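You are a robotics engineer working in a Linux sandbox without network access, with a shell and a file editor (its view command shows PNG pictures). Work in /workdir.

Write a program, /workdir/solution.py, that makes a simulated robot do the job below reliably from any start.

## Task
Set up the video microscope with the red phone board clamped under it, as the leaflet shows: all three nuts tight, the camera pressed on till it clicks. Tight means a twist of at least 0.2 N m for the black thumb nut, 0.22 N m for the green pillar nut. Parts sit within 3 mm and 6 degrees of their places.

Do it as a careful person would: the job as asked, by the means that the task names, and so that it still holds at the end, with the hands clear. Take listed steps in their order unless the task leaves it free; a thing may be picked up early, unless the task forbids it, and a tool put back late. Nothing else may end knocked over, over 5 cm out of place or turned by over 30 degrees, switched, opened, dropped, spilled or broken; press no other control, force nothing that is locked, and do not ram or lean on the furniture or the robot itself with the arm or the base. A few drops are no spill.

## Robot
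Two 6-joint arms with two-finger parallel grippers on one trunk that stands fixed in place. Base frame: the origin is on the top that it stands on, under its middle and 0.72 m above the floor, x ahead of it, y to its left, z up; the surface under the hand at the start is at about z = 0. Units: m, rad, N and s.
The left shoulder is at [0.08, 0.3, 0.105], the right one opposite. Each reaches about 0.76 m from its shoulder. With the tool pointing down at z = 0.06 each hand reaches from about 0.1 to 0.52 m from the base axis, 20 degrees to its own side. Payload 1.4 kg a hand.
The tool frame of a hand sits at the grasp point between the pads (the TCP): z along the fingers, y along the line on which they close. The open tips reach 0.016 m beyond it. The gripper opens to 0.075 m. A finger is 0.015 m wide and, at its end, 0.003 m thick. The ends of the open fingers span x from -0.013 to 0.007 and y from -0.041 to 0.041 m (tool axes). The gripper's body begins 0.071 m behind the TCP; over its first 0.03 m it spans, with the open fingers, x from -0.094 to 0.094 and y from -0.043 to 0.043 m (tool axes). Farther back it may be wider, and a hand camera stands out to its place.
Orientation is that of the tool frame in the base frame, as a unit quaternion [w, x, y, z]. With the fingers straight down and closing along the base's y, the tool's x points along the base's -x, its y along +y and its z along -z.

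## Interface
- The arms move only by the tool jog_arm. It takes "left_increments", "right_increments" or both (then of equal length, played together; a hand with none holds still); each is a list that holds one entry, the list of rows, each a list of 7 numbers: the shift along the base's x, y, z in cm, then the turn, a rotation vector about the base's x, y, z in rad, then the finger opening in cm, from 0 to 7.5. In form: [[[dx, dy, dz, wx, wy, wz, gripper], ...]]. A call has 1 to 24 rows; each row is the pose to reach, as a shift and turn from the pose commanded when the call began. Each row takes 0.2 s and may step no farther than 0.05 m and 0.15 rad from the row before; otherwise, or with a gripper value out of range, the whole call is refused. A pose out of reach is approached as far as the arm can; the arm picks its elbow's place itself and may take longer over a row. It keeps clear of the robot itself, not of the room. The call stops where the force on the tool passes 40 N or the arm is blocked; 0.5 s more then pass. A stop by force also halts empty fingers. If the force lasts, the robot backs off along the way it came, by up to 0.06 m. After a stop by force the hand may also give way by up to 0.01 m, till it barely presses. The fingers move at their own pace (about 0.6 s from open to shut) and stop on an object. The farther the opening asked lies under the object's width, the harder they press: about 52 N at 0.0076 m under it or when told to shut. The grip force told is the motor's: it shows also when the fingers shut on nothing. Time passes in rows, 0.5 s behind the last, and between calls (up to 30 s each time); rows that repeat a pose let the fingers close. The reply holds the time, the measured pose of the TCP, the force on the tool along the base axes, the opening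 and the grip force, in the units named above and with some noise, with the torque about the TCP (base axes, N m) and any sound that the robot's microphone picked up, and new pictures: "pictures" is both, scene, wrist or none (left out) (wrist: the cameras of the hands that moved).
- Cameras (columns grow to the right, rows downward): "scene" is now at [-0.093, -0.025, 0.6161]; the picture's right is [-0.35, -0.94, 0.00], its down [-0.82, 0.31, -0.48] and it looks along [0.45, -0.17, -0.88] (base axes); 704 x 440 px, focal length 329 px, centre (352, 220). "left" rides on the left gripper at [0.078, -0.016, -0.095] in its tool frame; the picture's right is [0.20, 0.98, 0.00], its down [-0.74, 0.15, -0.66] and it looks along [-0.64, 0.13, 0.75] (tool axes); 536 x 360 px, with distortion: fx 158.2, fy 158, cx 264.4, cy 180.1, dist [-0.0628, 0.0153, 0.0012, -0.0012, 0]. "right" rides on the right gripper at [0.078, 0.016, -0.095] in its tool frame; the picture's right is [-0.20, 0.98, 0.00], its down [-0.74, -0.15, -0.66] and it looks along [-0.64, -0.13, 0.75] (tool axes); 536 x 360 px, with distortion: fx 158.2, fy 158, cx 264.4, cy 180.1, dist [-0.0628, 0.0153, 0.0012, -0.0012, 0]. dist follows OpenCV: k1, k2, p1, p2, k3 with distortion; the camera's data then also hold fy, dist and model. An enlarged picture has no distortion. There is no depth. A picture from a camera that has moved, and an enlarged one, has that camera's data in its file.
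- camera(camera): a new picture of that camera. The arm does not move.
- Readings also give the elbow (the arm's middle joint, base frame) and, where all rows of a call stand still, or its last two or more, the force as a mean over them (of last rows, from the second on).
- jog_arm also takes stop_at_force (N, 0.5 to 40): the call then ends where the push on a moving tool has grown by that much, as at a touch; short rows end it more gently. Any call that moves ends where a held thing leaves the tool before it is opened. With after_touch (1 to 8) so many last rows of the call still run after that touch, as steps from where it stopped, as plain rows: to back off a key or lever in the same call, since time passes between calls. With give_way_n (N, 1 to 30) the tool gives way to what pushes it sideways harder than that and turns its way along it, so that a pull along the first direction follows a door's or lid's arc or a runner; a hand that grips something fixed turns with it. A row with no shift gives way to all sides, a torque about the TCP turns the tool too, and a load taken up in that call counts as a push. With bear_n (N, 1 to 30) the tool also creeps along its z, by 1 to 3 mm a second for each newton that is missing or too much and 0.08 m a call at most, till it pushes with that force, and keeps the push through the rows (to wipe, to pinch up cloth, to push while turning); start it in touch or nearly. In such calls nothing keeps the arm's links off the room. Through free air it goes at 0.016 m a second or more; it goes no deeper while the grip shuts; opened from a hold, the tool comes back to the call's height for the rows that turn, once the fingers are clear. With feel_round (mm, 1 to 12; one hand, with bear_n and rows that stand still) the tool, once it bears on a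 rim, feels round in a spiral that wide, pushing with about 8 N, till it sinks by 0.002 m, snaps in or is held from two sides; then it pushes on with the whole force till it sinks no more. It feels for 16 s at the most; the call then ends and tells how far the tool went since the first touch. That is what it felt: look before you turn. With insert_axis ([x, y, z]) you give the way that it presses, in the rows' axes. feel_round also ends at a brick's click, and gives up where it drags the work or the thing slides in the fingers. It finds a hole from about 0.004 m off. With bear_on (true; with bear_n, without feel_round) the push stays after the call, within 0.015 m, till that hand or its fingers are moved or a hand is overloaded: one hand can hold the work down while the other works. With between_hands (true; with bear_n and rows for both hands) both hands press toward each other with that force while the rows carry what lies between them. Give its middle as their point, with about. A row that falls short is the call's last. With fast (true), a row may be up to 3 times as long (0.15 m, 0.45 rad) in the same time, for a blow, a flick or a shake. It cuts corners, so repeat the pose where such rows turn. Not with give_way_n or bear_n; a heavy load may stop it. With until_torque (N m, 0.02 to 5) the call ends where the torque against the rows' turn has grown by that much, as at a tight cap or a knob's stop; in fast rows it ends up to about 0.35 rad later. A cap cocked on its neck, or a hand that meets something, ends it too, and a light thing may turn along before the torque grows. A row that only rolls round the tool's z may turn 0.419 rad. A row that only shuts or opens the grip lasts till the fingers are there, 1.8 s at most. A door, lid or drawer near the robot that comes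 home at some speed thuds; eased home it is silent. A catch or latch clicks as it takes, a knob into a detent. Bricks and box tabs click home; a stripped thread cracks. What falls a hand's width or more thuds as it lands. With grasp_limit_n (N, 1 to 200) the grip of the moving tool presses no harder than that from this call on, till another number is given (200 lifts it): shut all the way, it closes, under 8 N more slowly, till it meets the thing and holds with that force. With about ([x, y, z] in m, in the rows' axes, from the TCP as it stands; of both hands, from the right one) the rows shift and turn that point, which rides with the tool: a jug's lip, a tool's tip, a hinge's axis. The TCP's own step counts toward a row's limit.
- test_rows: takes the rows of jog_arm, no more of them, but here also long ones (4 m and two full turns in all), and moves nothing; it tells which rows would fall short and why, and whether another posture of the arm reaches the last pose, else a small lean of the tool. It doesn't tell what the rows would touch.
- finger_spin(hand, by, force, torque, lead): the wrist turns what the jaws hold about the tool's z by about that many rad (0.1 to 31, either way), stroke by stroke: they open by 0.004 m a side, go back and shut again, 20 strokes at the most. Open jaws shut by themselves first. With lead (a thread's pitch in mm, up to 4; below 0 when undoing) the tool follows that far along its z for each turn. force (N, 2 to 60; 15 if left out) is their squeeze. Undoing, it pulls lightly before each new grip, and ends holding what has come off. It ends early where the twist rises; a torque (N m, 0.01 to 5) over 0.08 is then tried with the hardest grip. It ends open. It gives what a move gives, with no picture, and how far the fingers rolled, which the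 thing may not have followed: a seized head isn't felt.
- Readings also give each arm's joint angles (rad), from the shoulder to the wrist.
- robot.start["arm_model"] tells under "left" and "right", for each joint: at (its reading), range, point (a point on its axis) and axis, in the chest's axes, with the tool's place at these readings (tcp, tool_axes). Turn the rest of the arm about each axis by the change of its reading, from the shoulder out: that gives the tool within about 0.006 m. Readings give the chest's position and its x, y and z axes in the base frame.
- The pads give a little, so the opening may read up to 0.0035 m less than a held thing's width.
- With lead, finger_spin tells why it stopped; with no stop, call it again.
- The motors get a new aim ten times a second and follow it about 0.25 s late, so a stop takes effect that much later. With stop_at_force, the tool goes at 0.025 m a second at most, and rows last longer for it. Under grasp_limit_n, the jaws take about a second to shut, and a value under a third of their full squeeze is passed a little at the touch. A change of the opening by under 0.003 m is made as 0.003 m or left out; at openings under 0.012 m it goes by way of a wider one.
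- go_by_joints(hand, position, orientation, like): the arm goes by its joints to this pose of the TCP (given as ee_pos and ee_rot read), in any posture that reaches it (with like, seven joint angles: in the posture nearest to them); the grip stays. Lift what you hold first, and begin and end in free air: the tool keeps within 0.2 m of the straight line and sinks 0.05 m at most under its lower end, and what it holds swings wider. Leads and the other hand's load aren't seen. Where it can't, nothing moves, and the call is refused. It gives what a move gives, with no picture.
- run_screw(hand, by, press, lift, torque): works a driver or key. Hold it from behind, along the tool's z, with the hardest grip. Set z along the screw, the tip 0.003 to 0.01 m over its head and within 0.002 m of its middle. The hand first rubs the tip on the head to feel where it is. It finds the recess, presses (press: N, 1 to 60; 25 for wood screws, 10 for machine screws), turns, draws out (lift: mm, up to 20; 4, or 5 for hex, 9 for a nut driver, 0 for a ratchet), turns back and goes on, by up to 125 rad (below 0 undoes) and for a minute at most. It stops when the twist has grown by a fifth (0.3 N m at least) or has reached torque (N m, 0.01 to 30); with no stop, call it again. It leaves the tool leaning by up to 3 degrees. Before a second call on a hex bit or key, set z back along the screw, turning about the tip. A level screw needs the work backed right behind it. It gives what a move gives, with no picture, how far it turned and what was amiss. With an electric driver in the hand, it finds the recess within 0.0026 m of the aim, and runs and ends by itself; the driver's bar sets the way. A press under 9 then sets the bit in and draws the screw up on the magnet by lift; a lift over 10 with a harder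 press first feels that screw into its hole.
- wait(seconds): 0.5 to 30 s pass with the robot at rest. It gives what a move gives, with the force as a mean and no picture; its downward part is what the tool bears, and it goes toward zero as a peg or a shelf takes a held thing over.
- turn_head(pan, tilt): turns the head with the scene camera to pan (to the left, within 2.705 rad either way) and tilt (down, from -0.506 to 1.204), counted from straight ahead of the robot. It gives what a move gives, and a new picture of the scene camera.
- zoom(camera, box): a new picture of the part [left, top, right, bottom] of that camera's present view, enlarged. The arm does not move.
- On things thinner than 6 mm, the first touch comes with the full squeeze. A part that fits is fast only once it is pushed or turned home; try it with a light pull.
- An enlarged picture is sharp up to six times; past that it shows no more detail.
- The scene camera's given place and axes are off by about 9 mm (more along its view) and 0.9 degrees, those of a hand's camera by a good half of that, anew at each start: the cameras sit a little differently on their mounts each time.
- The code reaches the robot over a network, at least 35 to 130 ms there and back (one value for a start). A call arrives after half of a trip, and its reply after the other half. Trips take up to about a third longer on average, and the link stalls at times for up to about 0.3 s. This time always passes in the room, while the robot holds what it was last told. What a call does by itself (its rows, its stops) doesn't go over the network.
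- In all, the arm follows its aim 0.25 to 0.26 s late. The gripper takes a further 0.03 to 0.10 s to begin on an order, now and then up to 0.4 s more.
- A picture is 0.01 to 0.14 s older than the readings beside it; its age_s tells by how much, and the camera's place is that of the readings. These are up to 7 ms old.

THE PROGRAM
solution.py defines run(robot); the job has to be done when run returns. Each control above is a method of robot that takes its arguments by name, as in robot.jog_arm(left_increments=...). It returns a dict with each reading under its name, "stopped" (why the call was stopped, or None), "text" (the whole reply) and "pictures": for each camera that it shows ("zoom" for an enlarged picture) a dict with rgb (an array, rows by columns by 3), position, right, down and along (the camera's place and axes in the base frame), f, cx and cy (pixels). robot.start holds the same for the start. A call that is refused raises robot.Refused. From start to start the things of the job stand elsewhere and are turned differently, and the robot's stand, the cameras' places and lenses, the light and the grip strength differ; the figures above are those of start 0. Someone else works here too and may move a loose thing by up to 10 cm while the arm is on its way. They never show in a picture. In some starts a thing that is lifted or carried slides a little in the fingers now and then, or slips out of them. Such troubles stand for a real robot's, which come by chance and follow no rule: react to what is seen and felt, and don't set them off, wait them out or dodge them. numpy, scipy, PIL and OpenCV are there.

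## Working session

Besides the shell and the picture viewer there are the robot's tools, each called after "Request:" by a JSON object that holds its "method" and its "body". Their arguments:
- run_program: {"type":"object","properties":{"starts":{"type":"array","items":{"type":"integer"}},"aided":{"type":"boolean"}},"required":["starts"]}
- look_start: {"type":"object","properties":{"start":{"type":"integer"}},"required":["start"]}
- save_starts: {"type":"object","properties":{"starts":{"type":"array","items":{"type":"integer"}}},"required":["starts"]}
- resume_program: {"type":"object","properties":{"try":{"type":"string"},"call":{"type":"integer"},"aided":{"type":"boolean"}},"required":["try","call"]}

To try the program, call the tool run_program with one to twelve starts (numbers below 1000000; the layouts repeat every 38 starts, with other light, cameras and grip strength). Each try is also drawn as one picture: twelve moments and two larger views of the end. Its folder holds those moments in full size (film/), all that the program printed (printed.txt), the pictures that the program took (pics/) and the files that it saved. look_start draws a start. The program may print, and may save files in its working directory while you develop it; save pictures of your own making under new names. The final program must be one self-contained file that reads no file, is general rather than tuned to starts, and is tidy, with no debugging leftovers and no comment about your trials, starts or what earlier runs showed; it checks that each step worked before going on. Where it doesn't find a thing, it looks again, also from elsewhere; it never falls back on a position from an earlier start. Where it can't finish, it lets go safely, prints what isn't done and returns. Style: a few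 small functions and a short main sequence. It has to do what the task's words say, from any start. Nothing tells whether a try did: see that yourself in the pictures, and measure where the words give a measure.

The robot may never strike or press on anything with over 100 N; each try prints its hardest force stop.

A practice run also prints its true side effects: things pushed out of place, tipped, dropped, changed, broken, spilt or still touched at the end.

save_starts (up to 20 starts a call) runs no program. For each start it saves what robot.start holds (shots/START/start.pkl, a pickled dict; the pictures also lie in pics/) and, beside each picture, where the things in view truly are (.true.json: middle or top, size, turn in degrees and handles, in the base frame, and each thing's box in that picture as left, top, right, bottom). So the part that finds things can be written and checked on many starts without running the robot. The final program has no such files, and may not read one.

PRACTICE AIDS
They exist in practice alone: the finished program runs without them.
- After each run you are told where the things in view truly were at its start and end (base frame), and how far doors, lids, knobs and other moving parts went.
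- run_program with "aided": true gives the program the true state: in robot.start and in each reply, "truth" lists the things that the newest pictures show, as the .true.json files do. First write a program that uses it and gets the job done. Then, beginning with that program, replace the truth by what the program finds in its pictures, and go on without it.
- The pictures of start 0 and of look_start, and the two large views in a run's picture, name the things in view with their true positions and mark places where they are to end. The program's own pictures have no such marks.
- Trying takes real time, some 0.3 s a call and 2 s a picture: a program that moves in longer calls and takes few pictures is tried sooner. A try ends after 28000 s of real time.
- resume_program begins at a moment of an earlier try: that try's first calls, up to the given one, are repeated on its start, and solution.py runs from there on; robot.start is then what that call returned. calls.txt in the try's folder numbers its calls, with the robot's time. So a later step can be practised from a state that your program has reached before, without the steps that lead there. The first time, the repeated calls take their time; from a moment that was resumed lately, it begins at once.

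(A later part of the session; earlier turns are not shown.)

```bash
cd /workdir; cat dev/src/85_skills* dev/src/90_main*
```

```text
# ---------------------------------------------------------------- picking and placing

THREAD = 6.5                                      # how high over its seat a nut meets the thread
STAND_DECK = 22.9                                 # just over the blocks of the clamps
NUDGED, FALLEN = spread((12, 12, 0.3), (0.003, 0.003, 0.2)), spread((8, 8, 4), (0.1, 0.1, 0.2))


def in_hand(part, slide, across=0.4):
    """The doubt about a held part that may have slid that far between the fingers, mostly downward."""
    carry, down = lever(part.local[:3, 3]), np.r_[part.parent.T[2, :3] * (slide, 0, slide), 0, 0, 0]
    return carry @ (spread((across * slide, 0.1, across * slide), (0.004, 0.025 * slide, 0.004)) + np.outer(down, down)) @ carry.T


def over(part, goal, height):
    """The tool's pose that holds the part that high over its goal."""
    T = lifted(goal, height)
    return part.parent.eased(T @ inv(part.local), T[:3, 3]) if height > part.seat.snug + 4 else T @ inv(part.local)


def look_at_held(bench, part):
    """Looks how the part hangs in the fingers."""
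    bench.look(part.parent.camera, [part], {part: in_hand(part, 8.0, 0.6)})


def take_hold(plan):
    """Shuts the fingers on the part. That centres it between them, and squares it up unless it jams on its edges."""
    part, arm = plan.part, plan.arm
    arm.grip(0, plan.pinch.squeeze)
    excess = arm.width + 1.5 - plan.pinch.width
    if not -3.5 < excess < 3.5 + 22 * abs(plan.skew):
        raise Trouble(f'the fingers did not shut on the {part.name}')
    x, _, z, _, pitch, _ = gap(pose(), inv(part.T @ plan.approach) @ arm.T)
    part.put(arm, arm.T @ inv((plan.approach if excess > 5 else plan.grasp) @ pose((x, 0, z), ry(pitch))), spread(0, 0))
    part.loosen(in_hand(part, 0.5, 1.2 + 15 * abs(plan.skew)) + spread(0, 0.1 * abs(plan.skew)))
    arm.held, arm.held_width, arm.clicked = part, arm.width, False


def make_sure(bench, plan):
    """Looks from the hand, or else from the head, whether the part still lies where the plan has it."""
    part, arm = plan.part, plan.arm
    part.loosen(spread((1, 1, 0), (0, 0, 0.02)))
    slack = {part: FALLEN if part.dropped else NUDGED}
    if hidden(bench, plan, arm.q, part.T):
        bench.look(bench.head, [part], slack)
    else:
        part.found = bool(bench.look(arm.camera, [part], {**slack, arm: SWAY}))
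    if not part.found or norm(gap(part.origin @ plan.grasp, part.T @ plan.grasp)[:3]) > 12:
        raise Trouble(f'the {part.name} is not where it was')


def fetch(bench, plan):
    """Goes to the part, makes sure of it from close by, if need be over what is in the way, and takes hold of it."""
    part, arm = plan.part, plan.arm
    part.local = part.local @ plan.pick_turn
    part.origin = part.T
    before = backed(part.T @ plan.approach, STANDOFF)
    higher = (arm.solve(lifted(before, rise)) for rise in range(20, 140, 20) if hidden(bench, plan, ik(arm.hand, before), part.T))
    for q in islice((q for q in higher if q is not None and not hidden(bench, plan, q, part.T) and bench.clearance(arm, [q], plan.opening)[0] > 5), 1):
        bench.travel(arm, q, plan.opening)
        make_sure(bench, plan)
    bench.travel(arm, ik(arm.hand, before), plan.opening)
    for distance in (14, 0):
        make_sure(bench, plan)
        if arm.settle(backed(part.T @ plan.approach, distance), np.array([1.5, 1.5, 0.8]) + distance) > 5 + distance:
            arm.line(backed(arm.T, STANDOFF - distance), 8.0)
            part.found = False
            raise Trouble(f'something is in the way at the {part.name}')
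    part.origin = part.T
    take_hold(plan)


def lift(bench, plan):
    """Raises the held part clear of the table, or of its guide, and looks how it hangs."""
    part, arm = plan.part, plan.arm
    rise = part.seat.entry + 14 - part.miss[2] if part.near_seat else STANDOFF + part.origin[2, 3] - part.T[2, 3]
    while rise > 0 and arm.solve(lifted(arm.aimed, rise)) is None:
        rise -= 2
    arm.line(lifted(arm.aimed, max(rise, 0)), 8.0)
    part.loosen(in_hand(part, 0.6))
    look_at_held(bench, part)
    bench.look(bench.head, [part], {arm: SWAY})


def attend(bench, plan):
    """Takes the idle hand to where its camera sees the held part and its seat from another side than the working one."""
    part, arm, idle = plan.part, plan.arm, plan.arm.other
    spot, work = part.seat.T[:3, 3] + UP * part.seat.entry, [plan.goal @ pose(R=rz(-k * plan.sweep / 3)) @ plan.grasp for k in range(4)]
    beside = [arm.q, *(ik(arm.hand, backed(lifted(T, plan.drop), back)) for T in work[:4 if plan.sweep else 1] for back in (0, STANDOFF))]
    side = unit((arm.camera.T[:3, 3] - spot)[:2])
    points = np.r_[apply(lifted(plan.goal, part.seat.entry + 6), part.shape.sketch), apply(plan.goal, part.shape.sketch)]
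    bodies = bench.scene(part) + arm.bodies(arm.q)

    def cost(way):
        return abs(norm(way) - 240) / 200 + 2 * abs(unit(way)[2] - 0.5) + abs(unit(way[:2]) @ side) / 2

    choices = outlooks(bench, idle, spot, cost, [q for q in beside if q is not None])
    shown = [in_sight(idle, q, points, bodies + idle.bodies(q)[:1]).mean() - k / 200 for k, q in enumerate(choices)]
    try:
        if choices:
            bench.swing(idle, choices[np.argmax(shown)])
    except Trouble:
        bench.park(idle)


def watch(bench, plan):
    """Looks at the held part and what it is to go on, from both hands and from the head."""
    part, arm, stand = plan.part, plan.arm, bench.stand
    stand.loosen(spread((0.1, 0.1, 0), (0, 0, 0.001)))
    seen = bench.look(arm.other.camera, [stand], {stand: NUDGED / 4, arm.other: SWAY}) + bench.look(bench.head, [stand], {stand: NUDGED / 4})
    if not (seen or bench.look(arm.camera, [stand])):
        stand.found = False
        raise Trouble('the stand is not where it was')
    spot = part.seat.T[:3, 3] + UP * part.seat.entry
    marks = [t for t in bench.things if t is stand or t.seated and t.shape.distance(apply(inv(t.T), spot[None]))[0] < 45]
    near = np.r_[part.corners, spot + np.array([(x, y, -min(spot[2] - 10, 45)) for x in (-20, 20) for y in (-20, 20)])]
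    part.loosen(in_hand(part, 0.5))
    look_at_held(bench, part)
    bench.look_round(arm, [*marks, part], {arm: SWAY}, near)


def allow_for_slide(bench, plan):
    """Makes sure that the hand has room at the seat with the part as it now hangs."""
    actual = replace(plan, grasp=inv(plan.part.local))
    if norm(gap(plan.grasp, actual.grasp) * (1, 1, 1, 50, 50, 50)) > 6:
        cost, plan.drop = seat_cost(bench, actual, plan.goal)
        if cost == np.inf:
            raise Trouble(f'the {plan.part.name} has slid too far in the fingers')


def carry(bench, plan):
    """Brings the held part close over its seat."""
    part, arm, entry = plan.part, plan.arm, plan.part.seat.entry
    allow_for_slide(bench, plan)
    stops = [ik(arm.hand, over(part, plan.goal, entry + rise)) for rise in (26, 20, 14, 8)]
    stops = [q for q in stops if q is not None and arm.nimble(q)]
    if not stops:
        raise Trouble(f'the {part.name} cannot be held over its place')
    bench.travel(arm, stops[0])
    attend(bench, plan)
    watch(bench, plan)
    allow_for_slide(bench, plan)
    arm.settle(over(part, plan.goal, entry + 6), 1.5)
    watch(bench, plan)


def wiggle(bench, plan, T, size, depth, hopping=False):
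    """Rubs the held part round about the tool pose T, pressing lightly so that it drops into its guide, and lets it sink."""
    arm, axis, path = plan.arm, pose(apply(T, plan.part.local[:3, 3])), []
    way, twist = bench.chance.uniform(0, 2 * PI), (0.015 if size > 2 else 0.04) * (plan.part.symmetry < ROUND)
    for k in range(18):
        reach = size * math.sin(1.26 * k) * (not hopping)
        shift = pose(reach * rz(way + 0.29 * k)[:, 0] - 1.5 * UP, rz(twist * math.sin(0.9 * k)))
        hop = hopping * size / 400 * bench.chance.choice((-1, 1), 6) * bench.chance.uniform(0.6, 1.3, 6)
        path.append(arm.pushing(axis @ shift @ inv(axis) @ T, axis[:3, 3], 0.7) + hop)
    arm.send(arm.along(T, 2.5) + path + arm.along(lifted(T, -depth), 1.6, start=lifted(T, -3)))


def resting_height(plan):
    """How high over its seat the part is when the hand can take it no lower."""
    part, seat = plan.part, plan.part.seat
    tips = apply(inv(part.local), fingers(round(plan.arm.width)).corners)[:, 2].min()
    return THREAD if seat.twist else 3.0 if seat.click else max(plan.drop, -tips)


def beside_stud(plan, attempt):
    """Feels whether a nut that has gone down hangs free instead of resting on its thread."""
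    part, arm = plan.part, plan.arm
    arm.line(lifted(arm.T, -part.miss[2] - 2.5), 2.0)
    free = part.miss[2] < 2.3 - attempt / 3
    arm.relax()
    if free:
        arm.loosen(SWAY)
    return free


def enter(bench, plan):
    """Gets the part into its guide. Where it catches, it is raised and tried again close by."""
    part, arm, level = plan.part, plan.arm, plan.part.seat.snug
    for attempt in range(20):
        goal = pose(0.6 * math.sqrt(attempt) * rz(2.4 * attempt)[:, 0]) @ plan.goal
        arm.glide(over(part, goal, level + 4))
        end = min(resting_height(plan), level)
        wiggle(bench, plan, over(part, goal, level), 4.0, min(7, level - end + 4), (attempt + (part.symmetry == ROUND)) % 2)
        down = part.miss[2] < max(level - 3.2, end + 1.5 + attempt / 20)
        if down and not (part.seat.twist and beside_stud(plan, attempt)):
            return
        arm.line(lifted(arm.T, level + 6 - part.miss[2]), 4.0)
        if part.seat.twist and part.miss[2] < level - 1.5:
            return arm.relax()
        if down or attempt % 3 == 1:
            watch(bench, plan)
    raise Trouble(f'the {part.name} does not go onto its guide')


def lay(bench, plan):
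    """Holds a part that is too thin to feel its pocket just over it, and shifts it till it is seen to be in line."""
    part, arm = plan.part, plan.arm
    for attempt in range(5):
        arm.settle(over(part, plan.goal, max(resting_height(plan), 1.5) + 1.0), np.array([0.4, 0.4, 0.9]))
        watch(bench, plan)
        if np.abs(part.corners - apply(plan.goal, part.shape.corners))[:, :2].max() < 0.55 + attempt / 10:
            return


def slide(bench, plan):
    """Follows the guide down. Where the part sticks, it is rocked and held more loosely."""
    part, arm, stuck = plan.part, plan.arm, 0
    while (way := part.miss[2] - resting_height(plan)) > 1.8 and stuck < 4:
        before = part.miss[2]
        arm.line(lifted(arm.T, -min(way + 3, 10)), 2.0)
        if before - part.miss[2] < min(way - 1.8, 4):
            stuck += 1
            if part.seat.let_go and part.symmetry > 1:
                arm.grip(0, 4)
            wiggle(bench, plan, arm.T, 1.0, 4)
    if way > max(part.seat.let_go - plan.drop, 4) or norm(part.miss[:2]) > 6:
        raise Trouble(f'the {part.name} does not go down')
    plan.drop = max(part.miss[2], 0) * bool(part.seat.let_go)


def screw_down(plan):
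    """Turns a nut clockwise, stroke by stroke, till three strokes running have ended against its twist."""
    part, arm, goal, tight = plan.part, plan.arm, plan.goal, 0
    shares = np.linspace(0, 1, int(plan.sweep / 0.13) + 2)
    arc = [ik(arm.hand, lifted(goal, 0.5 - 2 * share) @ pose(R=rz(-plan.sweep * share)) @ plan.grasp) for share in shares]
    for _ in range(int(2.5 * THREAD * 2 * PI / plan.sweep)):
        arm.opening = plan.pinch.width + 9
        reached = np.argmin([norm(q - arm.q) for q in arc])
        arm.send([arm.target, *joint_steps(arm.hand, arm.q, arc[reached], 10.0, 0.1)[1:-1], *arc[reached::-1]])
        arm.opening = 0
        try:
            arm.send([arm.target, *arc[1:]], until_torque=part.seat.twist + 0.1)
            tight = 0
        except Stopped as stop:
            tight = tight + 1 if 'torque' in str(stop) else 0
        part.put(arm, lifted(goal, THREAD / 2), spread(1.0, 0.01))
        if tight == 3:
            part.loose = False
            return
    raise Trouble(f'the {part.name} does not come tight')


def press_on(plan):
    """Pushes the part straight down, harder and harder, till it clicks."""
    part, arm = plan.part, plan.arm
    for force in range(4, 39, 2):
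        T = over(part, plan.goal, part.miss[2])
        arm.send(joint_steps(arm.hand, arm.target, arm.pushing(T, part.middle, force), 8.0, 0.05)[1:])
        if arm.clicked:
            return
    raise Trouble(f'the {part.name} does not click')


def let_go(plan, host):
    """Opens the fingers and draws them back."""
    part, arm = plan.part, plan.arm
    arm.relax()
    arm.held = None
    part.attach(host)
    part.loose &= not (part.seat.click and arm.clicked)
    arm.grip(plan.pinch.width + 8)
    arm.line(backed(arm.aimed, STANDOFF), 8.0)


def touchdown(bench, plan):
    """The tool's pose at which the part as it now hangs meets the table at its stopover, level if that can be done."""
    part, goal = plan.part, plan.stopover @ plan.seat_turn
    level = pick_cost(bench, replace(plan, grasp=inv(part.local), skew=0), goal, [part]) < np.inf
    tool = goal @ (inv(part.local) if level else plan.grasp)
    return lifted(tool, apply(goal, part.shape.corners)[:, 2].min() - apply(tool @ part.local, part.shape.corners)[:, 2].min())


def set_down(bench, plan):
    """Carries the held part to its stopover and leaves it there."""
    part, arm = plan.part, plan.arm
    bench.travel(arm, ik(arm.hand, lifted(touchdown(bench, plan), STANDOFF)))
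    look_at_held(bench, part)
    tool = touchdown(bench, plan)
    arm.settle(lifted(tool, 6), 2.5)
    arm.line(lifted(tool, -4), 2.0)
    let_go(plan, None)
    part.put(None, levelled(part.T, plan.stopover @ plan.seat_turn), spread((2, 2, 0.1), (0.001, 0.001, 0.04)))
    part.rest = part.T[2, 3] * part.upright


def vantages(bench, arm, point):
    """Leaves the hand where it is, then takes it out of the way, then to other places from which it sees the point."""
    yield
    bench.park(arm)
    yield
    for q in outlooks(bench, arm, point)[:9:4]:
        bench.travel(arm, q)
        yield


def check(bench, plan):
    """Looks whether the part sits on its seat, from elsewhere too if it does not show at once or seems to be off."""
    part, seat, arm, doubts = plan.part, plan.part.seat, plan.arm, 0
    astray = spread((2, 2, 1 + max(plan.drop / 2, min(seat.entry, 25) / 3)), 0.05)
    for _ in vantages(bench, arm, apply(seat.T, part.shape.middle)):
        part.put(seat.host, seat.T, spread((0.7, 0.7, 1.2), 0.02))
        part.found = part in bench.look_round(arm, [seat.host, part], {part: astray})
        doubts += part.found and not part.home
        if part.home or doubts == 2:
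            break
    if not part.found:
        part.lose()
    part.loose |= bool(seat.twist) and not part.home
    part.seated = part.home and not part.loose


def pushers(bench, part, point, way):
    """Ways for fingertips to stand against that point of a seated flat part's edge, just over the blocks of the clamps.

    One finger of the open hand takes a long side; the nearly shut hand takes an end, astride the stud.
    """
    low, opening = STAND_DECK - part.seat.T[2, 3], 13 if way[1] else part.pinches[0].width + 9
    for arm, side, tilt in product(bench.arms, (1, -1), TILTS[4:]):
        pinch = Pinch(opening, low, low + 2.5)
        tool = pinch.tool(side, tilt)
        pad = apply(tool, PAD)
        reach = (pad[pad[:, 2] < pinch.high] @ way).max() if way[1] else -opening / 2
        yield Plan(part, arm, pinch, pose(point - reach * way) @ tool, abs(tilt))


def push_edge(bench, part, point, way, distance):
    """Pushes a flat part that way, from that distance till that point of its edge is in its place."""
    def costed(plan):
        end = part.seat.T @ plan.grasp
        start = pose(-(distance + 4) * ahead) @ end
        return replace(plan, cost=plan.cost + strain(bench, plan.arm, [end, start, backed(start, STANDOFF)], plan.pinch.width, [part]))

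    ahead = part.seat.T[:3, :3] @ way
    for plan in cheapest(map(costed, pushers(bench, part, point, way)))[:1]:
        arm, start = plan.arm, pose(-(distance + 4) * way) @ plan.grasp
        bench.travel(arm, ik(arm.hand, backed(part.seat.T @ start, STANDOFF)), plan.pinch.width)
        for height in (8, 0):
            bench.look(arm.camera, [bench.stand], {arm: SWAY})
            arm.settle(lifted(part.seat.T @ start, height), np.array([1.5, 1.5, 0.7]) + height)
        for beyond in (2, 3.5, 5, 6.5):
            arm.line(part.seat.T @ pose(beyond * way) @ plan.grasp, 0.8)
            if gap(part.seat.T @ plan.grasp, arm.T)[:3] @ ahead > 0.8:
                break
        arm.line(lifted(part.seat.T @ start, 2), 3.0)
        arm.line(backed(arm.aimed, STANDOFF), 8.0)
        return arm


def nudge(bench, plan):
    """Pushes a flat part that rides on its guides in between them, each time where its edge stands out most."""
    part, (x, y, _) = plan.part, plan.part.shape.hi
    points = np.array([(0, y, 0), (0, -y, 0), *((side * x, along, 0) for side in (1, -1) for along in (0, 22, -22))])
    ways = -np.sign(points) * np.where(points[:, :1], (1, 0, 0), (0, 1, 0))
    for _ in range(6):
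        out = dots(points - apply(inv(part.seat.T) @ part.T, points), ways) - np.abs(points[:, 1] * ways[:, 0]) / 100
        if part.seated or not part.found or out.max() > 9:
            return
        k = np.argmax(out + bench.chance.normal(0, 0.25, len(out)))
        check(bench, replace(plan, arm=push_edge(bench, part, points[k], ways[k], max(out[k], 0)) or plan.arm))


# ---------------------------------------------------------------- the job

def deliver(bench, plan):
    """Brings the held part to its seat, fastens it and lets go."""
    part = plan.part
    if not (part.loose and part.engaged):
        lift(bench, plan)
        carry(bench, plan)
        if part.shape is BOARD:
            lay(bench, plan)
        else:
            enter(bench, plan)
            slide(bench, plan)
    if part.seat.twist:
        screw_down(plan)
    if part.seat.click:
        press_on(plan)
    let_go(plan, part.seat.host)
    check(bench, plan)
    if part.shape in (CRADLE, BOARD):
        nudge(bench, plan)
    if not part.seated:
        raise Trouble(f'the {part.name} does not sit right')


def advance(bench, part):
    """Takes the part to its seat or, if it lies badly for that, it or another to a handier place."""
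    for thing in (bench.stand, *bench.parts):
        if not thing.found and (thing.mapped or thing in (bench.stand, part) or part.shape is BRACKET):
            find_again(bench, thing)
    bench.plan = plan = choose(bench, part)
    fetch(bench, plan)
    if plan.stopover is None:
        deliver(bench, plan)
    else:
        lift(bench, plan)
        set_down(bench, plan)


def withdraw(bench, arm):
    """Raises an empty hand over the loose things, as far as there is room."""
    path, room = [], min(bench.clearance(arm, [arm.q], arm.width)[0], 10) - 1
    for rise in np.arange(10, 125 - arm.T[2, 3], 10):
        q = arm.solve(lifted(arm.aimed, rise))
        if q is None or bench.clearance(arm, [q], arm.width)[0] < room:
            break
        path.append(q)
    arm.send(path)


def recover(bench, plan):
    """Frees the hand after something went wrong."""
    part, arm = plan.part, plan.arm
    if arm.held and part.engaged and plan.stopover is None:
        plan.drop = max(part.miss[2], 0)
        let_go(plan, part.seat.host)
        check(bench, plan)
    elif arm.held:
        lift(bench, plan)
        spots = [part.origin] if part.shape is BOARD else free_spots(bench, part)
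        set_down(bench, min((setting_down(bench, [plan], T) for T in spots), key=lambda way: way.cost))
    else:
        if arm.width < plan.pinch.width + 6:
            arm.grip(plan.opening)
        if part.near_seat and plan.stopover is None:
            check(bench, plan)
        elif not part.found:
            withdraw(bench, arm)


def install(bench, part):
    """Brings one part to its seat, beginning anew whenever something goes wrong."""
    unfinished = None
    for _ in range(14):
        try:
            if unfinished:
                recover(bench, unfinished)
            bench.plan = unfinished = None
            if not part.seated:
                advance(bench, part)
        except Trouble as trouble:
            print(f'{trouble}; trying again')
            unfinished = bench.plan
            if unfinished:
                unfinished.part.failed.append(unfinished)
        if part.seated and not unfinished:
            return
    raise Hopeless(f'the {part.name} could not be put in its place')


def finish(bench):
    """Lays down what is still held and takes both hands clear."""
    for arm in bench.arms:
        try:
            if arm.held:
                recover(bench, bench.plan)
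            bench.park(arm)
        except Trouble as trouble:
            print(f'The {arm.hand} hand is not clear: {trouble}')


def run(robot):
    bench = Bench(robot)
    add_kit(bench)
    try:
        for arm in bench.arms:
            rise(arm)
        survey_table(bench)
        if not bench.stand.found:
            find_again(bench, bench.stand)
        calibrate(bench)
        for part in bench.parts:
            install(bench, part)
    except (Trouble, Hopeless) as trouble:
        print(f'Stopped: {trouble}. Not in place:', ', '.join(part.name for part in bench.parts if not part.seated))
    finish(bench)
```

```bash
cd /workdir; cat dev/src/80_survey*; cat dev/exp/main1.py; cat dev/exp/dbg.py
```

```text
# ---------------------------------------------------------------- getting to know the bench

SURE, DOUBTFUL = 0.42, 0.2                        # merits of a sighting


def rise(arm):
    """Takes a hand from where it starts up and back over its own foot."""
    (x, y, _), path, T = arm.T[:3, 3], [], arm.T
    for height, tilt in ((135, 0.05), (175, 0.2), (220, 0.38), (290, 0.65)):
        start, T = T, pose((x, y, height), ry(PI - tilt))
        path += arm.along(T, start=start)
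    arm.send(path)
    arm.swing(PARKED)


def mark(thing, surveys):
    for survey in surveys:
        survey.camera.recall(survey.view)
        survey.explain(thing.shape, thing.T)


def sight(bench, thing, survey):
    """The best fit of the thing in a wide view, with its merit and the way it lies."""
    survey.camera.recall(survey.view)
    finds = [(*survey.find(thing, lie, bench.scene(thing) + survey.bodies), lie, survey) for lie in thing.lies()]
    return max(finds, key=lambda find: find[0])


def sunk(bench, thing, T):
    """Whether the thing, at that pose, would be well inside another."""
    shape, level = thing.shape, np.abs(T[2, :3]) < 0.7
    inner = np.concatenate([shape.middle + (shape.points - shape.middle) * np.where(level, share, 1) for share in (0.3, 0.8)])
    return any(other.distance(apply(inv(U) @ T, inner)).min() < -0.5 for other, U in bench.scene(thing))


def repose(bench, thing, T, lie, eye):
    """Where on its line of sight a thing rests that was seen at T, and the doubt about that."""
    way = (eye - T[:3, 3]) / (eye - T[:3, 3])[2]
    level = levelled(pose(way * (lie[2, 3] - T[2, 3])) @ T, lie)
    aslant = norm(gap(level, T)[3:]) > 0.1
    if not (thing.dropped and (aslant or sunk(bench, thing, level))):
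        return level, ON_TABLE
    T = pose(-way * apply(T, thing.shape.corners)[:, 2].min()) @ T if aslant else level
    while sunk(bench, thing, T):
        T = pose(way / 2) @ T
    return T, spread((25, 25, 1.5), (0.05, 0.05, 0.2))


def adopt(bench, thing, fit, lie, survey):
    """Takes the thing to be where the fit says; if it is new, it and its holder are entered in the first surveys."""
    survey.camera.recall(survey.view)
    thing.put(None, *repose(bench, thing, fit.T, lie, survey.view.T[:3, 3]))
    thing.found = bench.learn(survey.camera, thing, fit)
    if not thing.mapped:
        for other in bench.surveys:
            other.camera.recall(other.view)
            if other is not survey and survey in bench.surveys:
                bench.see(other.view, other.camera, thing, least=0.6)
        thing.mapped = True
        mark(thing, bench.surveys)
        if thing.rest:
            holder = bench.add(Thing(bench.belief, 'holder', HOLDER if thing.shape is MONITOR else BLOCK, 2))
            holder.put(thing, lifted(thing.T, -thing.rest), spread(0.5, 0.005))
            holder.attach(None)
            holder.found = True
            mark(holder, bench.surveys)


def survey_table(bench):
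    """Looks for the stand and all parts, the coloured and the large ones first, and maps what else stands about."""
    bench.surveys = [Survey(bench.head, bench.head.mosaic(pan, TABLE_GRID), bench.robot_bodies()) for pan in (0.5, -0.6)]
    for thing in sorted(bench.things, key=lambda t: (t is not bench.stand, np.ptp(t.shape.solids[0].colour) < 60, -t.shape.radius)):
        merit, *find = max((sight(bench, thing, survey) for survey in bench.surveys), key=lambda find: find[0])
        if merit > SURE:
            adopt(bench, thing, *find)
    bench.clutter = Clutter(bench.surveys)


def see_fingers(bench, arm):
    """Learns how the hand's camera sits from a picture of the fingers."""
    jaws = bench.jaws
    jaws.shape = fingers(round(arm.width, 1))
    jaws.put(arm, arm.T, spread(0.1, 0.001))
    return bench.see(arm.camera.zoom(jaws.corners[jaws.shape.corners[:, 2] > -50]), arm.camera, jaws, least=0.35, others=[])


def outlooks(bench, arm, point, cost=norm, beside=(PARKED,)):
    """Joint angles, all in free air, at which the hand's camera has the point before it, sorted by a cost of the way from there to the camera."""
    choices = []
    for q in bench.chance.uniform((-1.7, -0.7, 0.6, -0.2, -0.9, -1.2), (1.7, 1.0, 2.2, 1.4, 0.9, 1.2), (12000, 6)):
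        T = fk(arm.hand, q)
        eye = T @ arm.camera.local
        x, y, z = apply(inv(eye), point)
        if 110 < T[2, 3] < 260 + 0.7 * point[2] and T[2, 2] < -0.4 and abs(x) < 0.7 * z and abs(y) < 0.45 * z and arm.nimble(q):
            choices.append((cost(eye[:3, 3] - point), q))
    choices = (q for _, q in sorted(choices, key=lambda choice: choice[0]))
    return list(islice((q for q in choices if bench.clearance(arm, [q], WIDE_OPEN, beside=beside)[0] > 36), 40))


def calibrate(bench):
    """Learns where the hands and cameras truly are, from unlike views of the stand and of the fingers."""
    bench.look(bench.head, [bench.stand])
    for arm in bench.arms:
        see_fingers(bench, arm)
        choices, visited = outlooks(bench, arm, bench.stand.middle), []
        for _ in choices[:4]:
            visited.append(max(choices, key=lambda q: min((norm(q - other) for other in visited), default=0)))
            bench.travel(arm, visited[-1])
            bench.look(arm.camera, [bench.stand])
            see_fingers(bench, arm)
    bench.clutter = Clutter(bench.surveys)


def peer(bench, interest):
    """A hand's view of the patch of table that is of most interest; what it shows is of no more interest after."""
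    near = np.linalg.norm(TABLE_GRID[interest > 0, None] - TABLE_GRID[interest > 0], axis=2) < 70
    rows = np.flatnonzero(interest)[near[np.argmax(near @ interest[interest > 0])]]
    points, options = TABLE_GRID[rows] + 5 * UP, []
    for arm in bench.arms:
        for q in outlooks(bench, arm, points.mean(0)):
            shown = in_sight(arm, q, points, bench.scene() + arm.bodies(q)[:1])
            options.append((shown @ interest[rows] / (300 + norm(fk(arm.hand, q)[:3, 3] - points.mean(0))), arm, q, shown))
    interest[rows] /= 2
    if options:
        _, arm, q, shown = max(options, key=lambda option: option[0])
        interest[rows[shown]] = 0
        bench.travel(arm, q, WIDE_OPEN)
        yield Survey(arm.camera, arm.camera.zoom(points, 50), bench.robot_bodies())


def wide_views(bench, place, interest):
    """Ever more views of the table: round that place, then all over, then into the places that stay of interest."""
    head, way = bench.head, place - bench.head.T[:3, 3]
    near = TABLE_GRID[np.linalg.norm((TABLE_GRID - place)[:, :2], axis=1) < 150]
    for arm in bench.arms:
        if len(near) and arm.T[2, 3] < 300:
            yield Survey(arm.camera, arm.camera.zoom(near), bench.robot_bodies())
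        bench.park(arm)
    for pan, points in ((math.atan2(way[1], way[0]), near), (0.7, TABLE_GRID), (-0.8, TABLE_GRID)):
        yield Survey(head, head.mosaic(pan, points), bench.robot_bodies())
    for _ in range(10):
        if interest.any():
            yield from peer(bench, interest)


def clues(thing, survey, merit, fit):
    """How much each point of the table is worth a closer look: where the thing may show, or something else of its size does."""
    places, areas = survey.blots()
    hints = [(place, math.exp(-math.log(area / thing.shape.radius ** 2 / 1.7) ** 2)) for place, area in zip(places, areas)]
    hints += [(apply(fit.T, thing.shape.middle), 4 * merit)] if merit > DOUBTFUL else []
    return np.max([weight * (np.linalg.norm((TABLE_GRID - place)[:, :2], axis=1) < 30) for place, weight in hints + [(0, 0)]], 0)


def search(bench, thing):
    """Searches for a thing that was hidden, moved or dropped. What is hidden or doubtful gets a closer look."""
    place = thing.middle if thing.mapped else np.mean([other.middle for other in bench.things if other.found] or TABLE_GRID, 0)
    nearness = 1 / (1 + (np.linalg.norm((TABLE_GRID - place)[:, :2], axis=1) / (120 if thing.mapped else 400)) ** 2)
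    nearness *= (bench.clutter.distance(TABLE_GRID + 100 * UP) > 15) & (TABLE_GRID[:, 0] > 0)
    vacant = np.min([shape.distance(apply(inv(T), TABLE_GRID + 3 * UP)) for shape, T in bench.scene() + bench.robot_bodies()], 0) > 8
    interest, hinted = nearness * vacant, np.zeros(len(TABLE_GRID))
    for survey in wide_views(bench, place, interest):
        for other in bench.things:
            if other.found:
                mark(other, [survey])
        merit, fit, lie, _ = sight(bench, thing, survey)
        if merit > SURE:
            adopt(bench, thing, fit, lie, survey)
            bench.clutter = Clutter(bench.surveys)
            return True
        if survey.camera is bench.head:
            pixels = survey.view.project(TABLE_GRID)
            hinted = np.maximum(hinted, 8 * nearness * clues(thing, survey, merit, fit))
            interest[:] = np.maximum(interest * (~survey.view.inside(pixels) | survey.lookup(survey.covered | survey.robot, pixels)), hinted)
    return False


def find_again(bench, thing):
    """Searches twice at the most, the second time as for a thing that has fallen."""
    for _ in range(2):
        if search(bench, thing):
            return
        if thing.mapped:
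            thing.lose()
    raise Hopeless(f'the {thing.name} is not to be found')


def off(plan):
    part=plan.part; return fmt(min((gap(g,part.T) for g in (plan.goal,part.seat.T)),key=lambda e:norm(e[3:])))
def _trace(name,method):
    f=globals()[name]
    def g(*a,**k):
        plan=next(x for x in a if isinstance(x,Plan)); arm=plan.arm; _s=getattr(arm,method); n=D.calls
        def send(*b,**kk):
            try: _s(*b,**kk)
            finally:
                if name!='screw_down' or arm.opening==0: L(f'    {name}: off',off(plan),'aim',gap(arm.T,arm.aimed)[:3].round(1),'F',arm.force,'T',arm.torque if name!='slide' else '',f'w {arm.width:.1f}')
        setattr(arm,method,send)
        try: r=f(*a,**k); L('  ',name.upper(),D.calls-n,f'drop {plan.drop:.0f}'); return r
        finally: delattr(arm,method)
    globals()[name]=g
_trace('slide','line'); _trace('screw_down','send'); _trace('press_on','send')
_wiggle=wiggle
def wiggle(bench,plan,T,size,depth,hopping=False):
    _wiggle(bench,plan,T,size,depth,hopping); L('WIGGLE' if size==4 else 'TAMP' if size>4 else 'ROCK',key_of(plan.part),'hop' if hopping else 'ros',off(plan),f'level {plan.part.seat.snug:.1f} rest {resting_height(plan):.1f} F',plan.arm.force)
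_lay=lay; OFFSET=0; D.forced=[]
def force(plan,h):
    if OFFSET and D.forced.count(plan.part.name)<(1 if plan.part.shape is BOARD else REPEAT):
        D.forced.append(plan.part.name); e=np.random.default_rng().normal(0,OFFSET,3); plan.arm.glide(over(plan.part,moved(plan.goal,np.array([e[0],e[1],0,0,0,e[2]/70])),h)); L('FORCED',e); return True
def lay(bench,plan):
    n=D.calls; _lay(bench,plan); L('LAID',D.calls-n,off(plan)); force(plan,3)
_enter=enter; _slide=slide; REPEAT=1
def enter(bench,plan):
    D.skip=plan.part.shape is CRADLE and force(plan,5.5)
    if not D.skip: _enter(bench,plan)
def slide(bench,plan):
    if not D.skip: _slide(bench,plan)
_push=push_edge
def push_edge(bench,part,point,way,distance):
    L('PUSH',point[:2],f'{distance:.1f}'); _l=Arm.line
    def line(s,T,step=25.0,**k):
        _l(s,T,step,**k)
        if step==0.8: L('    pushed',s.hand[0],fmt(gap(T,s.T)),'F',s.force)
    Arm.line=line
    try: return _push(bench,part,point,way,distance)
    finally: Arm.line=_l
_beside=beside_stud
def beside_stud(plan,k):
    _r=plan.arm.relax
    def relax(): L('FELT',off(plan),'F',plan.arm.force); _r()
    plan.arm.relax=relax
    try: return _beside(plan,k)
    finally: del plan.arm.relax
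_choose=choose
def choose(bench,part):
    t=time.process_time(); plan=_choose(bench,part); part=plan.part; L('=====',part.name,plan_str(part,plan),'' if plan.stopover is None else f'STOPOVER {plan.stopover[:2,3]}','from',part.T[:3,3].round(),f'cpu {time.process_time()-t:.0f}'); return plan
_lift=lift
def lift(bench,plan): _lift(bench,plan); L('in hand',fmt(gap(inv(plan.grasp),plan.part.local)))
_find_again=find_again
def find_again(bench,thing):
    L('SEARCH',thing.name); n=len(VIEWS); _find_again(bench,thing); L('FOUND',thing.name,thing.T[:3,3].round(),f'up {thing.T[2,2]:.2f}','views',len(VIEWS)-n)
def truth_of(bench,part,cam):
    return [t for t in (bench.robot.camera(camera=cam).get('truth',[]) if TRUE else []) if TRUTH.get(t['name'],[0])[0]==key_of(part) and norm(1000*np.array(t['centre'])[:2]-part.middle[:2])<25]
_check=check
def check(bench,plan):
    part=plan.part; _check(bench,plan); L('RESULT',part.name,part.seated,off(plan),*[f"TRUE {(1000*np.array(t['foot_top_z'])).round()}" for t in truth_of(bench,part,plan.arm.hand)])
def print(*a):
    L('TROUBLE',*a,'in',[f.name for f in traceback.extract_tb(sys.exc_info()[2]) if f.name not in ('g','install','advance')]); D.troubles+=1
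    if D.troubles>TROUBLES: raise RuntimeError('too many troubles')
DROP=[]; _send=Arm.send
def send(s,path,**k):
    p=s.held
    if p and key_of(p) in DROP and sys._getframe(1).f_code.co_name=='swing':
        DROP.remove(key_of(p)); n=min(int(np.random.default_rng().uniform(3,16)),len(path))
        _send(s,path[:n]); L('TROUBLE forced drop',p.T[:3,3].round()); s.opening=s.width+7; _send(s,[path[n-1]]*2); s.opening=0; return _send(s,[path[n-1]]*5)
    return _send(s,path,**k)
Arm.send=send
_attend=attend
def attend(bench,plan):
    _attend(bench,plan); w=plan.arm.other.camera.T[:3,3]-plan.part.seat.T[:3,3]-UP*plan.part.seat.entry; L('attend',f'{norm(w):.0f} mm {math.degrees(math.asin(unit(w)[2])):.0f} deg')
D.troubles=0; TRUE=True; TROUBLES=12; TODO=range(16)
def run(robot):
    robot=Spy(robot)
    try:
        if BLOB: bench,stand,parts=restore(robot,BLOB); D.calls=CALL; D.bench=bench
        else:
            D.bench=bench=Bench(robot); add_kit(bench); parts=bench.parts; stand=bench.stand
            for a in bench.arms: rise(a)
            survey_table(bench); L('MISSING',[t.name for t in bench.things if not t.found])
            if not stand.found: find_again(bench,stand)
            calibrate(bench); L('STAND',stand.T[:2,3].round(),round(math.degrees(yaw_of(stand.T))))
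        for k,part in enumerate(parts):
            if part.seated or k not in TODO: continue
            save(str(k),(bench,stand,parts))
            try:
                install(bench,part)
                for _ in range((REPEAT-1)*(OFFSET>0 and k==0)): part.seated=False; part.failed=[]; install(bench,part)
            except Hopeless as t:
                L('TROUBLE',t)
                if k in (0,6,7,8,9,10) or any(a.held for a in bench.arms): raise
                L('SKIP',part.name)
        save('end',(bench,stand,parts)); finish(bench)
        L('DONE',f'cpu {time.process_time():.0f}',time.strftime('%H:%M:%S'))
    except Exception: L('FAILED',traceback.format_exc()); sys.stdout.write(traceback.format_exc()[-150:])
# ---- development instrumentation
import re, pickle, time, base64, zlib, traceback, sys
np.set_printoptions(precision=2,suppress=True,linewidth=200)
class D: fits=[]; calls=0; log=open('dbg.txt','w'); n=0; pics=True; truth={}; t=0; bench=None; last=None
def L(*a): D.log.write(f'[{D.calls} {D.t:.0f}s] '+' '.join(map(str,a))+'\n'); D.log.flush()
class Spy:
    def __init__(s,r): s.__dict__['r']=r
    def __getattr__(s,k):
        f=getattr(s.r,k)
        if not callable(f) or k=='Refused': return f
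        def g(**kw):
            o=f(**kw); D.calls+=1; D.t=o.get('time',D.t)
            if k!='zoom': D.last=o
            if D.t>globals().get('LIMIT',3000): raise RuntimeError('time limit')
            for t in o.get('truth',[]):
                c=1000*np.array(t['centre']); old=D.truth.setdefault(t['name'],[])
                if old and min(norm(c-u) for u in old)>12 and not any(a.held and key_of(a.held)==TRUTH.get(t['name'],[0])[0] for a in (D.bench.arms if D.bench else [])): L('MOVED',t['name'],c.round(),t['foot_top_z'])
                if not old or min(norm(c-u) for u in old)>12: old.append(c)
            if k!='zoom':
                odd=[l for l in o['text'].split('\n') if l.strip() and not re.match(r'(left|right)_(ee_pos|ee_rot|ft_force|torque|width|grasp_force|joint angles|elbow|mean force)|chest|head|time|stops so far|truth|taken|(left|right) joints allow',l)]
                if odd: L('TEXT',k,odd)
            return o
        return g
def overlay(view,items,others=()):
    im=np.clip(view.rgb,0,255).astype('u1')[:,:,::-1].copy()
    for k,(shape,T) in enumerate(items):
        e=Edges(view,shape,T,[it for j,it in enumerate(items) if j!=k]+list(others))
        if len(e.local)==0: continue
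        px,off,w=e.peaks(T,5); good=(w*np.exp(-0.5*(off/1.3)**2)).max(1)>0.3
        for u,g in zip(px,good): cv2.circle(im,(int(round(u[0])),int(round(u[1]))),1,(0,255,0) if g else (0,0,255),-1)
    return im
def fmt(g): return '('+' '.join(f'{v:.1f}' for v in g[:3])+' | '+' '.join(f'{math.degrees(v):.1f}' for v in g[3:])+')'
_locate=locate
def locate(view,shape,T,cov,others):
    f=_locate(view,shape,T,cov,others); D.fits.append((f,T,cov,others)); del D.fits[:-2]; return f
_see=Bench.see
_learn=Bench.learn
def learn(self,camera,thing,fit): D.used=fit; return _learn(self,camera,thing,fit)
Bench.learn=learn
def see(self,view,camera,thing,*a,**k):
    D.fits=[]; D.used=None
    ok=_see(self,view,camera,thing,*a,**k); far=len(D.fits)>1 and D.used is D.fits[1][0]; f,T,cov,others=D.fits[far]; D.n+=1
    if far: L(f'FAR #{D.n}',camera.name[0],thing.name,f'{D.fits[0][0].score:.2f}/{D.fits[0][0].count} -> {f.score:.2f}/{f.count}',fmt(gap(T,f.T)))
    L(f'see#{D.n} {camera.name[0]} {thing.name}: {"ok" if ok else "NO"} sc {f.score:.2f} n {f.count} moved',fmt(gap(T,f.T)),'sd',fmt(np.sqrt(np.diag(cov))),f'px/mm {view.scale(thing.middle):.1f}')
    if ok and camera.name and thing.name!='fingers' and view.rgb.shape[1]<1000:
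        nm=lambda sh: next((k for k,v in SHAPES.items() if v is sh),None) or ('fingers',sh.solids[0].corners[:,1].min()*2-6,1.5)
        with open('obs.pkl','ab') as fo: pickle.dump(dict(n=D.n,name=thing.name,shape=nm(thing.shape),cam=camera.name,jpg=cv2.imencode('.jpg',np.clip(view.rgb,0,255).astype('u1'),[1,95])[1],f=view.f,centre=view.centre,C=view.T,T=f.T,cov=cov,others=[(nm(sh),U) for sh,U in others]),fo)
    if D.pics:
        im=overlay(view,[(thing.shape,f.T)],others); cv2.putText(im,f'{D.n} {thing.name} {f.score:.2f}',(4,16),0,0.55,(255,0,255),2); cv2.imwrite(f's{D.n:04d}.jpg',im,[1,85])
    return ok
Bench.see=see
_find=Survey.find
def find(self,*a,**k):
    m,f=_find(self,*a,**k); L(f'  find merit {m:.2f}',f.T[:3,3].round() if f else None); return m,f
Survey.find=find
TRUTH={'teal board cradle':('cradle',90,(0,0)),'red phone board':('board',90,(0,0)),'gold board clamp':('clamp',-90,(0,-0.5)),'black thumb nut':('thumb',0,(0,0)),'green pillar nut':('green',0,(0,0)),
'thick silver washer':('washer',0,(0,0)),'long black spacer':('long',0,(0,0)),'short orange spacer':('orange',0,(0,0)),'white ring lamp':('lamp',90,(-48.5,0)),'grey focus arm':('focus',90,(-47,0)),
'black monitor bracket':('bracket',90,(0,-64)),'black zoom lens':('lens',0,(0,0)),'blue microscope camera':('camera',0,(0,0)),'small white monitor':('monitor',90,(0,0))}
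def truth_pose(t):
    n,dy,m=TRUTH[t['name']]; R=rz(math.radians(t['yaw']+dy)); p=1000*np.array(t['centre'],float); p[2]=1000*t['foot_top_z'][0]
    return n,pose(p-R@[m[0],m[1],0],R)
def key_of(p): return next((k for k in ('holder','cradle','board','clamp','thumb','green','washer','long','orange','lamp','focus','bracket','lens','camera','monitor') if k in p.name),'')
def compare(bench,things):
    tr=[truth_pose(t) for t in bench.robot.camera(camera='scene').get('truth',[]) if t['name'] in TRUTH]
    for p in things:
        c=[T for n,T in tr if n==key_of(p)]
        if c:
            T=min(c,key=lambda T:norm(T[:3,3]-p.T[:3,3])); e=gap(T,p.T); s=2*PI/p.symmetry; e[5]=(yaw_of(p.T)-yaw_of(T)+s/2)%s-s/2; e[3:5]=0
            L('TRUTH',p.name,'at',T[:3,3].round(),'err',fmt(e))
SHAPES={k:v for k,v in globals().items() if isinstance(v,Shape)}
def save(name,state):
    import io
    class P(pickle.Pickler):
        def persistent_id(s,o):
            if isinstance(o,Spy): return 'robot'
            if isinstance(o,Shape): return next((k for k,v in SHAPES.items() if v is o),'STAND')
            if isinstance(o,dict) and hasattr(o.get('rgb'),'shape'): return ('lens',{k:(v if k!='rgb' else v.shape) for k,v in o.items()})
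            if isinstance(o,Survey): return ('none',)
            if isinstance(o,Clutter): return ('clutter',o.height.astype('u1'))
            if type(o).__module__==Bench.__module__ and False: return None
            if isinstance(o,type) and o.__module__==Bench.__module__: return ('class',o.__name__)
    f=io.BytesIO(); P(f,2).dump(state); open(f'ck_{name}_{D.calls}.z','wb').write(zlib.compress(f.getvalue())); L('CHECKPOINT',name,D.calls)
def restore(robot,blob):
    import io
    cache={}
    class U(pickle.Unpickler):
        def persistent_load(s,i):
            if i=='robot': return robot
            if isinstance(i,str): return SHAPES[i]
            if i[0]=='none': return None
            if i[0]=='class': return globals()[i[1]]
            if i[0]=='lens': return dict(i[1],rgb=np.zeros(i[1]['rgb'],'u1'))
            c=Clutter.__new__(Clutter); c.set_heights(i[1].astype(int)); return c
    bench,stand,parts=U(io.BytesIO(zlib.decompress(base64.b64decode(blob)))).load()
    class B:
        belief=Belief(); things=[]
        def add(s,t): s.things.append(t); return t
    b=B(); b.stand=b.add(Thing(b.belief,'stand',STAND)); bench.stand=stand
    for t in bench.things: t.__dict__.setdefault('seated',False); t.__dict__.setdefault('dropped',False)
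    bench.arms[1].other,bench.arms[0].other=bench.arms
    add_kit(b); bench.plan=None
    for a in bench.arms: a.foot=pose((60,300*SIDE[a.hand],0))
    for p,n in zip(parts,b.things[1:]):
        host=p.seat.host; p.pinches=n.pinches; p.failed=[]; p.seat=replace(n.seat,host=host)
        for k,v in n.__dict__.items(): p.__dict__.setdefault(k,v)
    bench.surveys=[]; keep=bench.clutter; Clutter.__init__=lambda s,_: s.set_heights(keep.height)
    return bench,stand,parts
def errs(bench):
    for a in bench.arms: L(a.hand,'joint err mrad',(a.errors[:6]*1000).round(),'sd',(1000*np.sqrt(np.diag(bench.belief.P)[a.slot][:6])).round(),'cam',a.camera.local[:3,3])
    L('head',fmt(gap(np.eye(4),bench.head.local)))

_read=Arm.read
def read(s,r):
    _read(s,r); s.force=np.array(r.get(s.hand+'_mean force',r[s.hand+'_ft_force'])); s.torque=np.array(r[s.hand+'_torque']); s.squeeze=r[s.hand+'_grasp_force']
Arm.read=read
_settle=Arm.settle
def settle(self,T,*a,**k):
    n=D.calls; r=_settle(self,T,*a,**k); L('  settle',self.hand[0],D.calls-n,'calls, miss',fmt(gap(T,self.T)),'F',self.force,'sag',(1000*self.sag).round() if self.sag.any() else ''); return r
Arm.settle=settle
_grip=Arm.grip
def grip(self,*a,**k):
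    _grip(self,*a,**k); L('  grip',a,f'width {self.width:.1f} squeeze {self.squeeze}')
Arm.grip=grip
def plan_str(part,pl): return f"{pl.arm.hand} pinch {part.pinches.index(pl.pinch)} tilt {math.degrees(math.asin(-pl.grasp[2,0])):.0f}{'s%.0f'%math.degrees(pl.skew) if pl.skew else ''} drop {pl.drop:.0f} sweep {math.degrees(pl.sweep):.0f} cost {pl.cost:.1f}"
def snap(bench,name,pts,cam=None):
    v=(cam or bench.head).zoom(pts,15); cv2.imwrite(name+'.jpg',np.clip(v.rgb,0,255).astype('u1')[:,:,::-1])
_Survey=Survey.__init__; VIEWS=[]
def _init(s,camera,view,bodies):
    _Survey(s,camera,view,bodies); b=D.bench
    if b is None or not hasattr(b.robot,'camera'): return
    VIEWS.append(dict(cam=camera.name,rgb=cv2.imencode('.jpg',np.clip(view.rgb,0,255).astype('u1')[:,:,::-1],[1,97])[1],f=view.f,centre=view.centre,T=view.told,q=[a.q for a in b.arms],truth=b.robot.camera(camera=camera.name).get('truth',[])))
    pickle.dump(VIEWS,open('views.pkl','wb'))
Survey.__init__=_init
L('WALL',time.strftime('%H:%M:%S'))
```

```bash
cd /workdir; grep -l "leant" runs/*/calls.txt runs/*/dbg.txt runs/*/printed.txt 2>/dev/null | head -30; grep -h "leant" runs/04*/calls.txt | cut -c1-260 | head -40
```

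```text
runs/036_start6/dbg.txt
runs/037_start16/dbg.txt
runs/040_start16/dbg.txt
runs/041_start1/dbg.txt
runs/043_start1/dbg.txt
runs/043_start16/dbg.txt
```

```bash
cd /workdir; for r in 036_start6 037_start16 040_start16 041_start1 043_start1 043_start16; do echo "== $r"; grep -n "leant" runs/$r/dbg.txt | cut -c1-330 | head -6; n=$(grep -n "leant" runs/$r/dbg.txt | head -1 | cut -d: -f1); head -n $n runs/$r/dbg.txt | grep -E "=====|PUSH|STAND" | tail -3 | cut -c1-200; done; ls runs/043_start1 | grep -v "^s0" | head -30; head -c 1500 runs/043_start1/calls.txt
```

```text
== 036_start6
1135:[1366 2500s] TEXT jog_arm ['the right forearm leant on something, up to 8 N']
1136:[1367 2500s] TEXT jog_arm ['the right forearm leant on something, up to 17 N']
1141:[1370 2508s] TEXT jog_arm ['the right forearm leant on something, up to 10 N']
[854 1429s] ===== blue camera right pinch 0 tilt 20 drop 0 sweep 0 cost 0.9  from [ 444. -300.   -0.] cpu 1
[901 1492s] ===== monitor right pinch 5 tilt 40 drop 0 sweep 0 cost 0.7 STOPOVER [140.1  80. ] from [514.  70.   4.] cpu 1
[908 1524s] ===== monitor right pinch 2 tilt 40 drop 0 sweep 0 cost 0.8 STOPOVER [140.1  80. ] from [514.  70.   4.] cpu 1
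== 037_start16
290:[423 702s] TEXT jog_arm ['the left forearm leant on something, up to 6 N']
292:[424 708s] TEXT jog_arm ['the left forearm leant on something, up to 5 N']
294:[425 709s] TEXT jog_arm ['the left forearm leant on something, up to 5 N']
[184 85s] STAND [275. 116.] 0
[184 85s] ===== teal cradle left pinch 0 tilt 0 drop 0 sweep 0 cost 0.8  from [145. 107.   0.] cpu 0
[286 342s] ===== left gold clamp left pinch 0 tilt 0 drop 0 sweep 0 cost 0.5  from [267. 279.  -0.] cpu 0
== 040_start16
175:[136 214s] TEXT jog_arm ['the left forearm leant on something, up to 4 N']
177:[137 215s] TEXT jog_arm ['the left forearm leant on something, up to 4 N']
179:[138 220s] TEXT jog_arm ['the left forearm leant on something, up to 5 N']
[53 82s] ===== teal cradle left pinch 0 tilt 0 drop 0 sweep 0 cost 0.8  from [146. 105.   0.] cpu 0
[82 126s] ===== red phone board left pinch 0 tilt 10 drop 0 sweep 0 cost 1.0  from [379. 279.   8.] cpu 0
[113 178s] ===== left gold clamp left pinch 0 tilt 0 drop 0 sweep 0 cost 0.5  from [268. 277.  -0.] cpu 0
== 041_start1
165:[142 265s] TEXT jog_arm ['the right forearm leant on something, up to 6 N']
166:[143 270s] TEXT jog_arm ['the right forearm leant on something, up to 9 N']
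186:[166 314s] TEXT jog_arm ['the right forearm leant on something, up to 7 N']
203:[186 354s] TEXT jog_arm ['the right forearm leant on something, up to 8 N']
[56 92s] ===== teal cradle right pinch 0 tilt 20s14 drop 0 sweep 0 cost 1.8 STOPOVER [150.  50.] from [ 452. -400.    0.] cpu 2
[74 155s] ===== teal cradle right pinch 0 tilt 0 drop 0 sweep 0 cost 0.7  from [149.  49.   0.] cpu 0
[111 214s] ===== red phone board right pinch 0 tilt 0 drop 0 sweep 0 cost 0.9  from [ 318. -164.    8.] cpu 0
== 043_start1
151:[126 220s] TEXT jog_arm ['the right forearm leant on something, up to 12 N']
152:[127 222s] TEXT jog_arm ['the right forearm leant on something, up to 17 N']
153:[128 224s] TEXT jog_arm ['the right forearm leant on something, up to 19 N']
156:[130 227s] TEXT jog_arm ['the right forearm leant on something, up to 29 N']
157:[131 229s] TEXT jog_arm ['the right forearm leant on something, up to 26 N']
158:[132 232s] TEXT jog_arm ['the right forearm leant on something, up to 24 N']
[62 123s] ===== teal cradle right pinch 0 tilt 10 drop 0 sweep 0 cost 2.0  from [ 465. -456.    0.] cpu 0
[101 172s] PUSH [28.  0.] 3.8
[121 208s] PUSH [ 0. 52.] 1.9
== 043_start16
188:[163 243s] TEXT jog_arm ['the left forearm leant on something, up to 6 N']
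[98 152s] PUSH [  0. -52.] 2.1
[111 169s] ===== teal cradle left pinch 0 tilt 0 drop 0 sweep 0 cost 1.2  from [276. 112.  17.] cpu 0
[155 225s] PUSH [ 0. 52.] 4.0
calls.txt
ck_0_55.z
ck_1_329.z
ck_end_422.z
dbg.txt
film
film.png
obs.pkl
pics
printed.txt
solution.py
views.pkl
1 2.2 s jog_arm
2 5.0 s jog_arm
3 7.1 s jog_arm
4 9.9 s jog_arm
5 11.8 s turn_head
6 11.9 s zoom
7 12.0 s zoom
8 12.1 s zoom
9 12.2 s zoom
10 12.3 s zoom
11 12.4 s zoom
12 12.5 s zoom
13 12.6 s zoom
14 12.7 s zoom
15 13.1 s camera
16 14.9 s turn_head
17 15.0 s zoom
18 15.1 s zoom
19 15.2 s zoom
20 15.2 s zoom
21 15.3 s zoom
22 15.4 s zoom
23 15.5 s zoom
24 15.6 s zoom
25 15.7 s zoom
26 16.1 s camera
27 46.2 s zoom
28 46.4 s zoom
29 52.8 s jog_arm
30 55.0 s jog_arm
31 55.0 s zoom
32 55.2 s zoom
33 59.6 s jog_arm
34 59.6 s zoom
35 59.8 s zoom
36 64.3 s jog_arm
37 64.4 s zoom
38 64.6 s zoom
39 66.9 s jog_arm
40 67.0 s zoom
41 67.2 s zoom
42 67.3 s zoom
43 73.6 s jog_arm
44 78.4 s jog_arm
45 78.5 s zoom
46 78.7 s zoom
47 83.1 s jog_arm
48 83.1 s zoom
49 83.3 s zoom
50 86.8 s jog_arm
51 86.8 s zoom
52 87.0 s zoom
53 92.3 s jog_arm
54 92.4 s zoom
55 92.6 s zoom
56 112.7 s jog_arm
57 116.1 s jog_arm
58 116.2 s zoom
59 119.2 s jog_arm
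60 120.6 s jog_arm
61 123.3 s jog_arm
62 123.4 s zoom
63 125.5 s jog_arm
64 125.6 s zoom
65 128.3 s jog_arm
66 128.4 s zoom
67 131.1 s jog_arm
68 134.2 s jog_arm
69 135.8 s jog_arm
70 135.8 s zoom
71 136.1 s zoom
72 145.3 s jog_arm
73 147.1 s jog_arm
74 153.8 s jog_arm
75 154.6 s jog_arm
76 154.6 s zoom
77 154.8 s zoom
78 154.9 s zoom
79 155.1 s zoom
80 155.5 s zoom
81 155.8 s zoom
82 156.1 s zoom
83 158.8 s jog_arm
84 158.8 s zoom
85 158.9 s zoom
86 159.1 s zoom
87 159.2 s zoom
88 159.5 s zoom
89 159.9 s zoom
90 160.1 s zoom
91 162.6 s jog_arm
92 163.4
```

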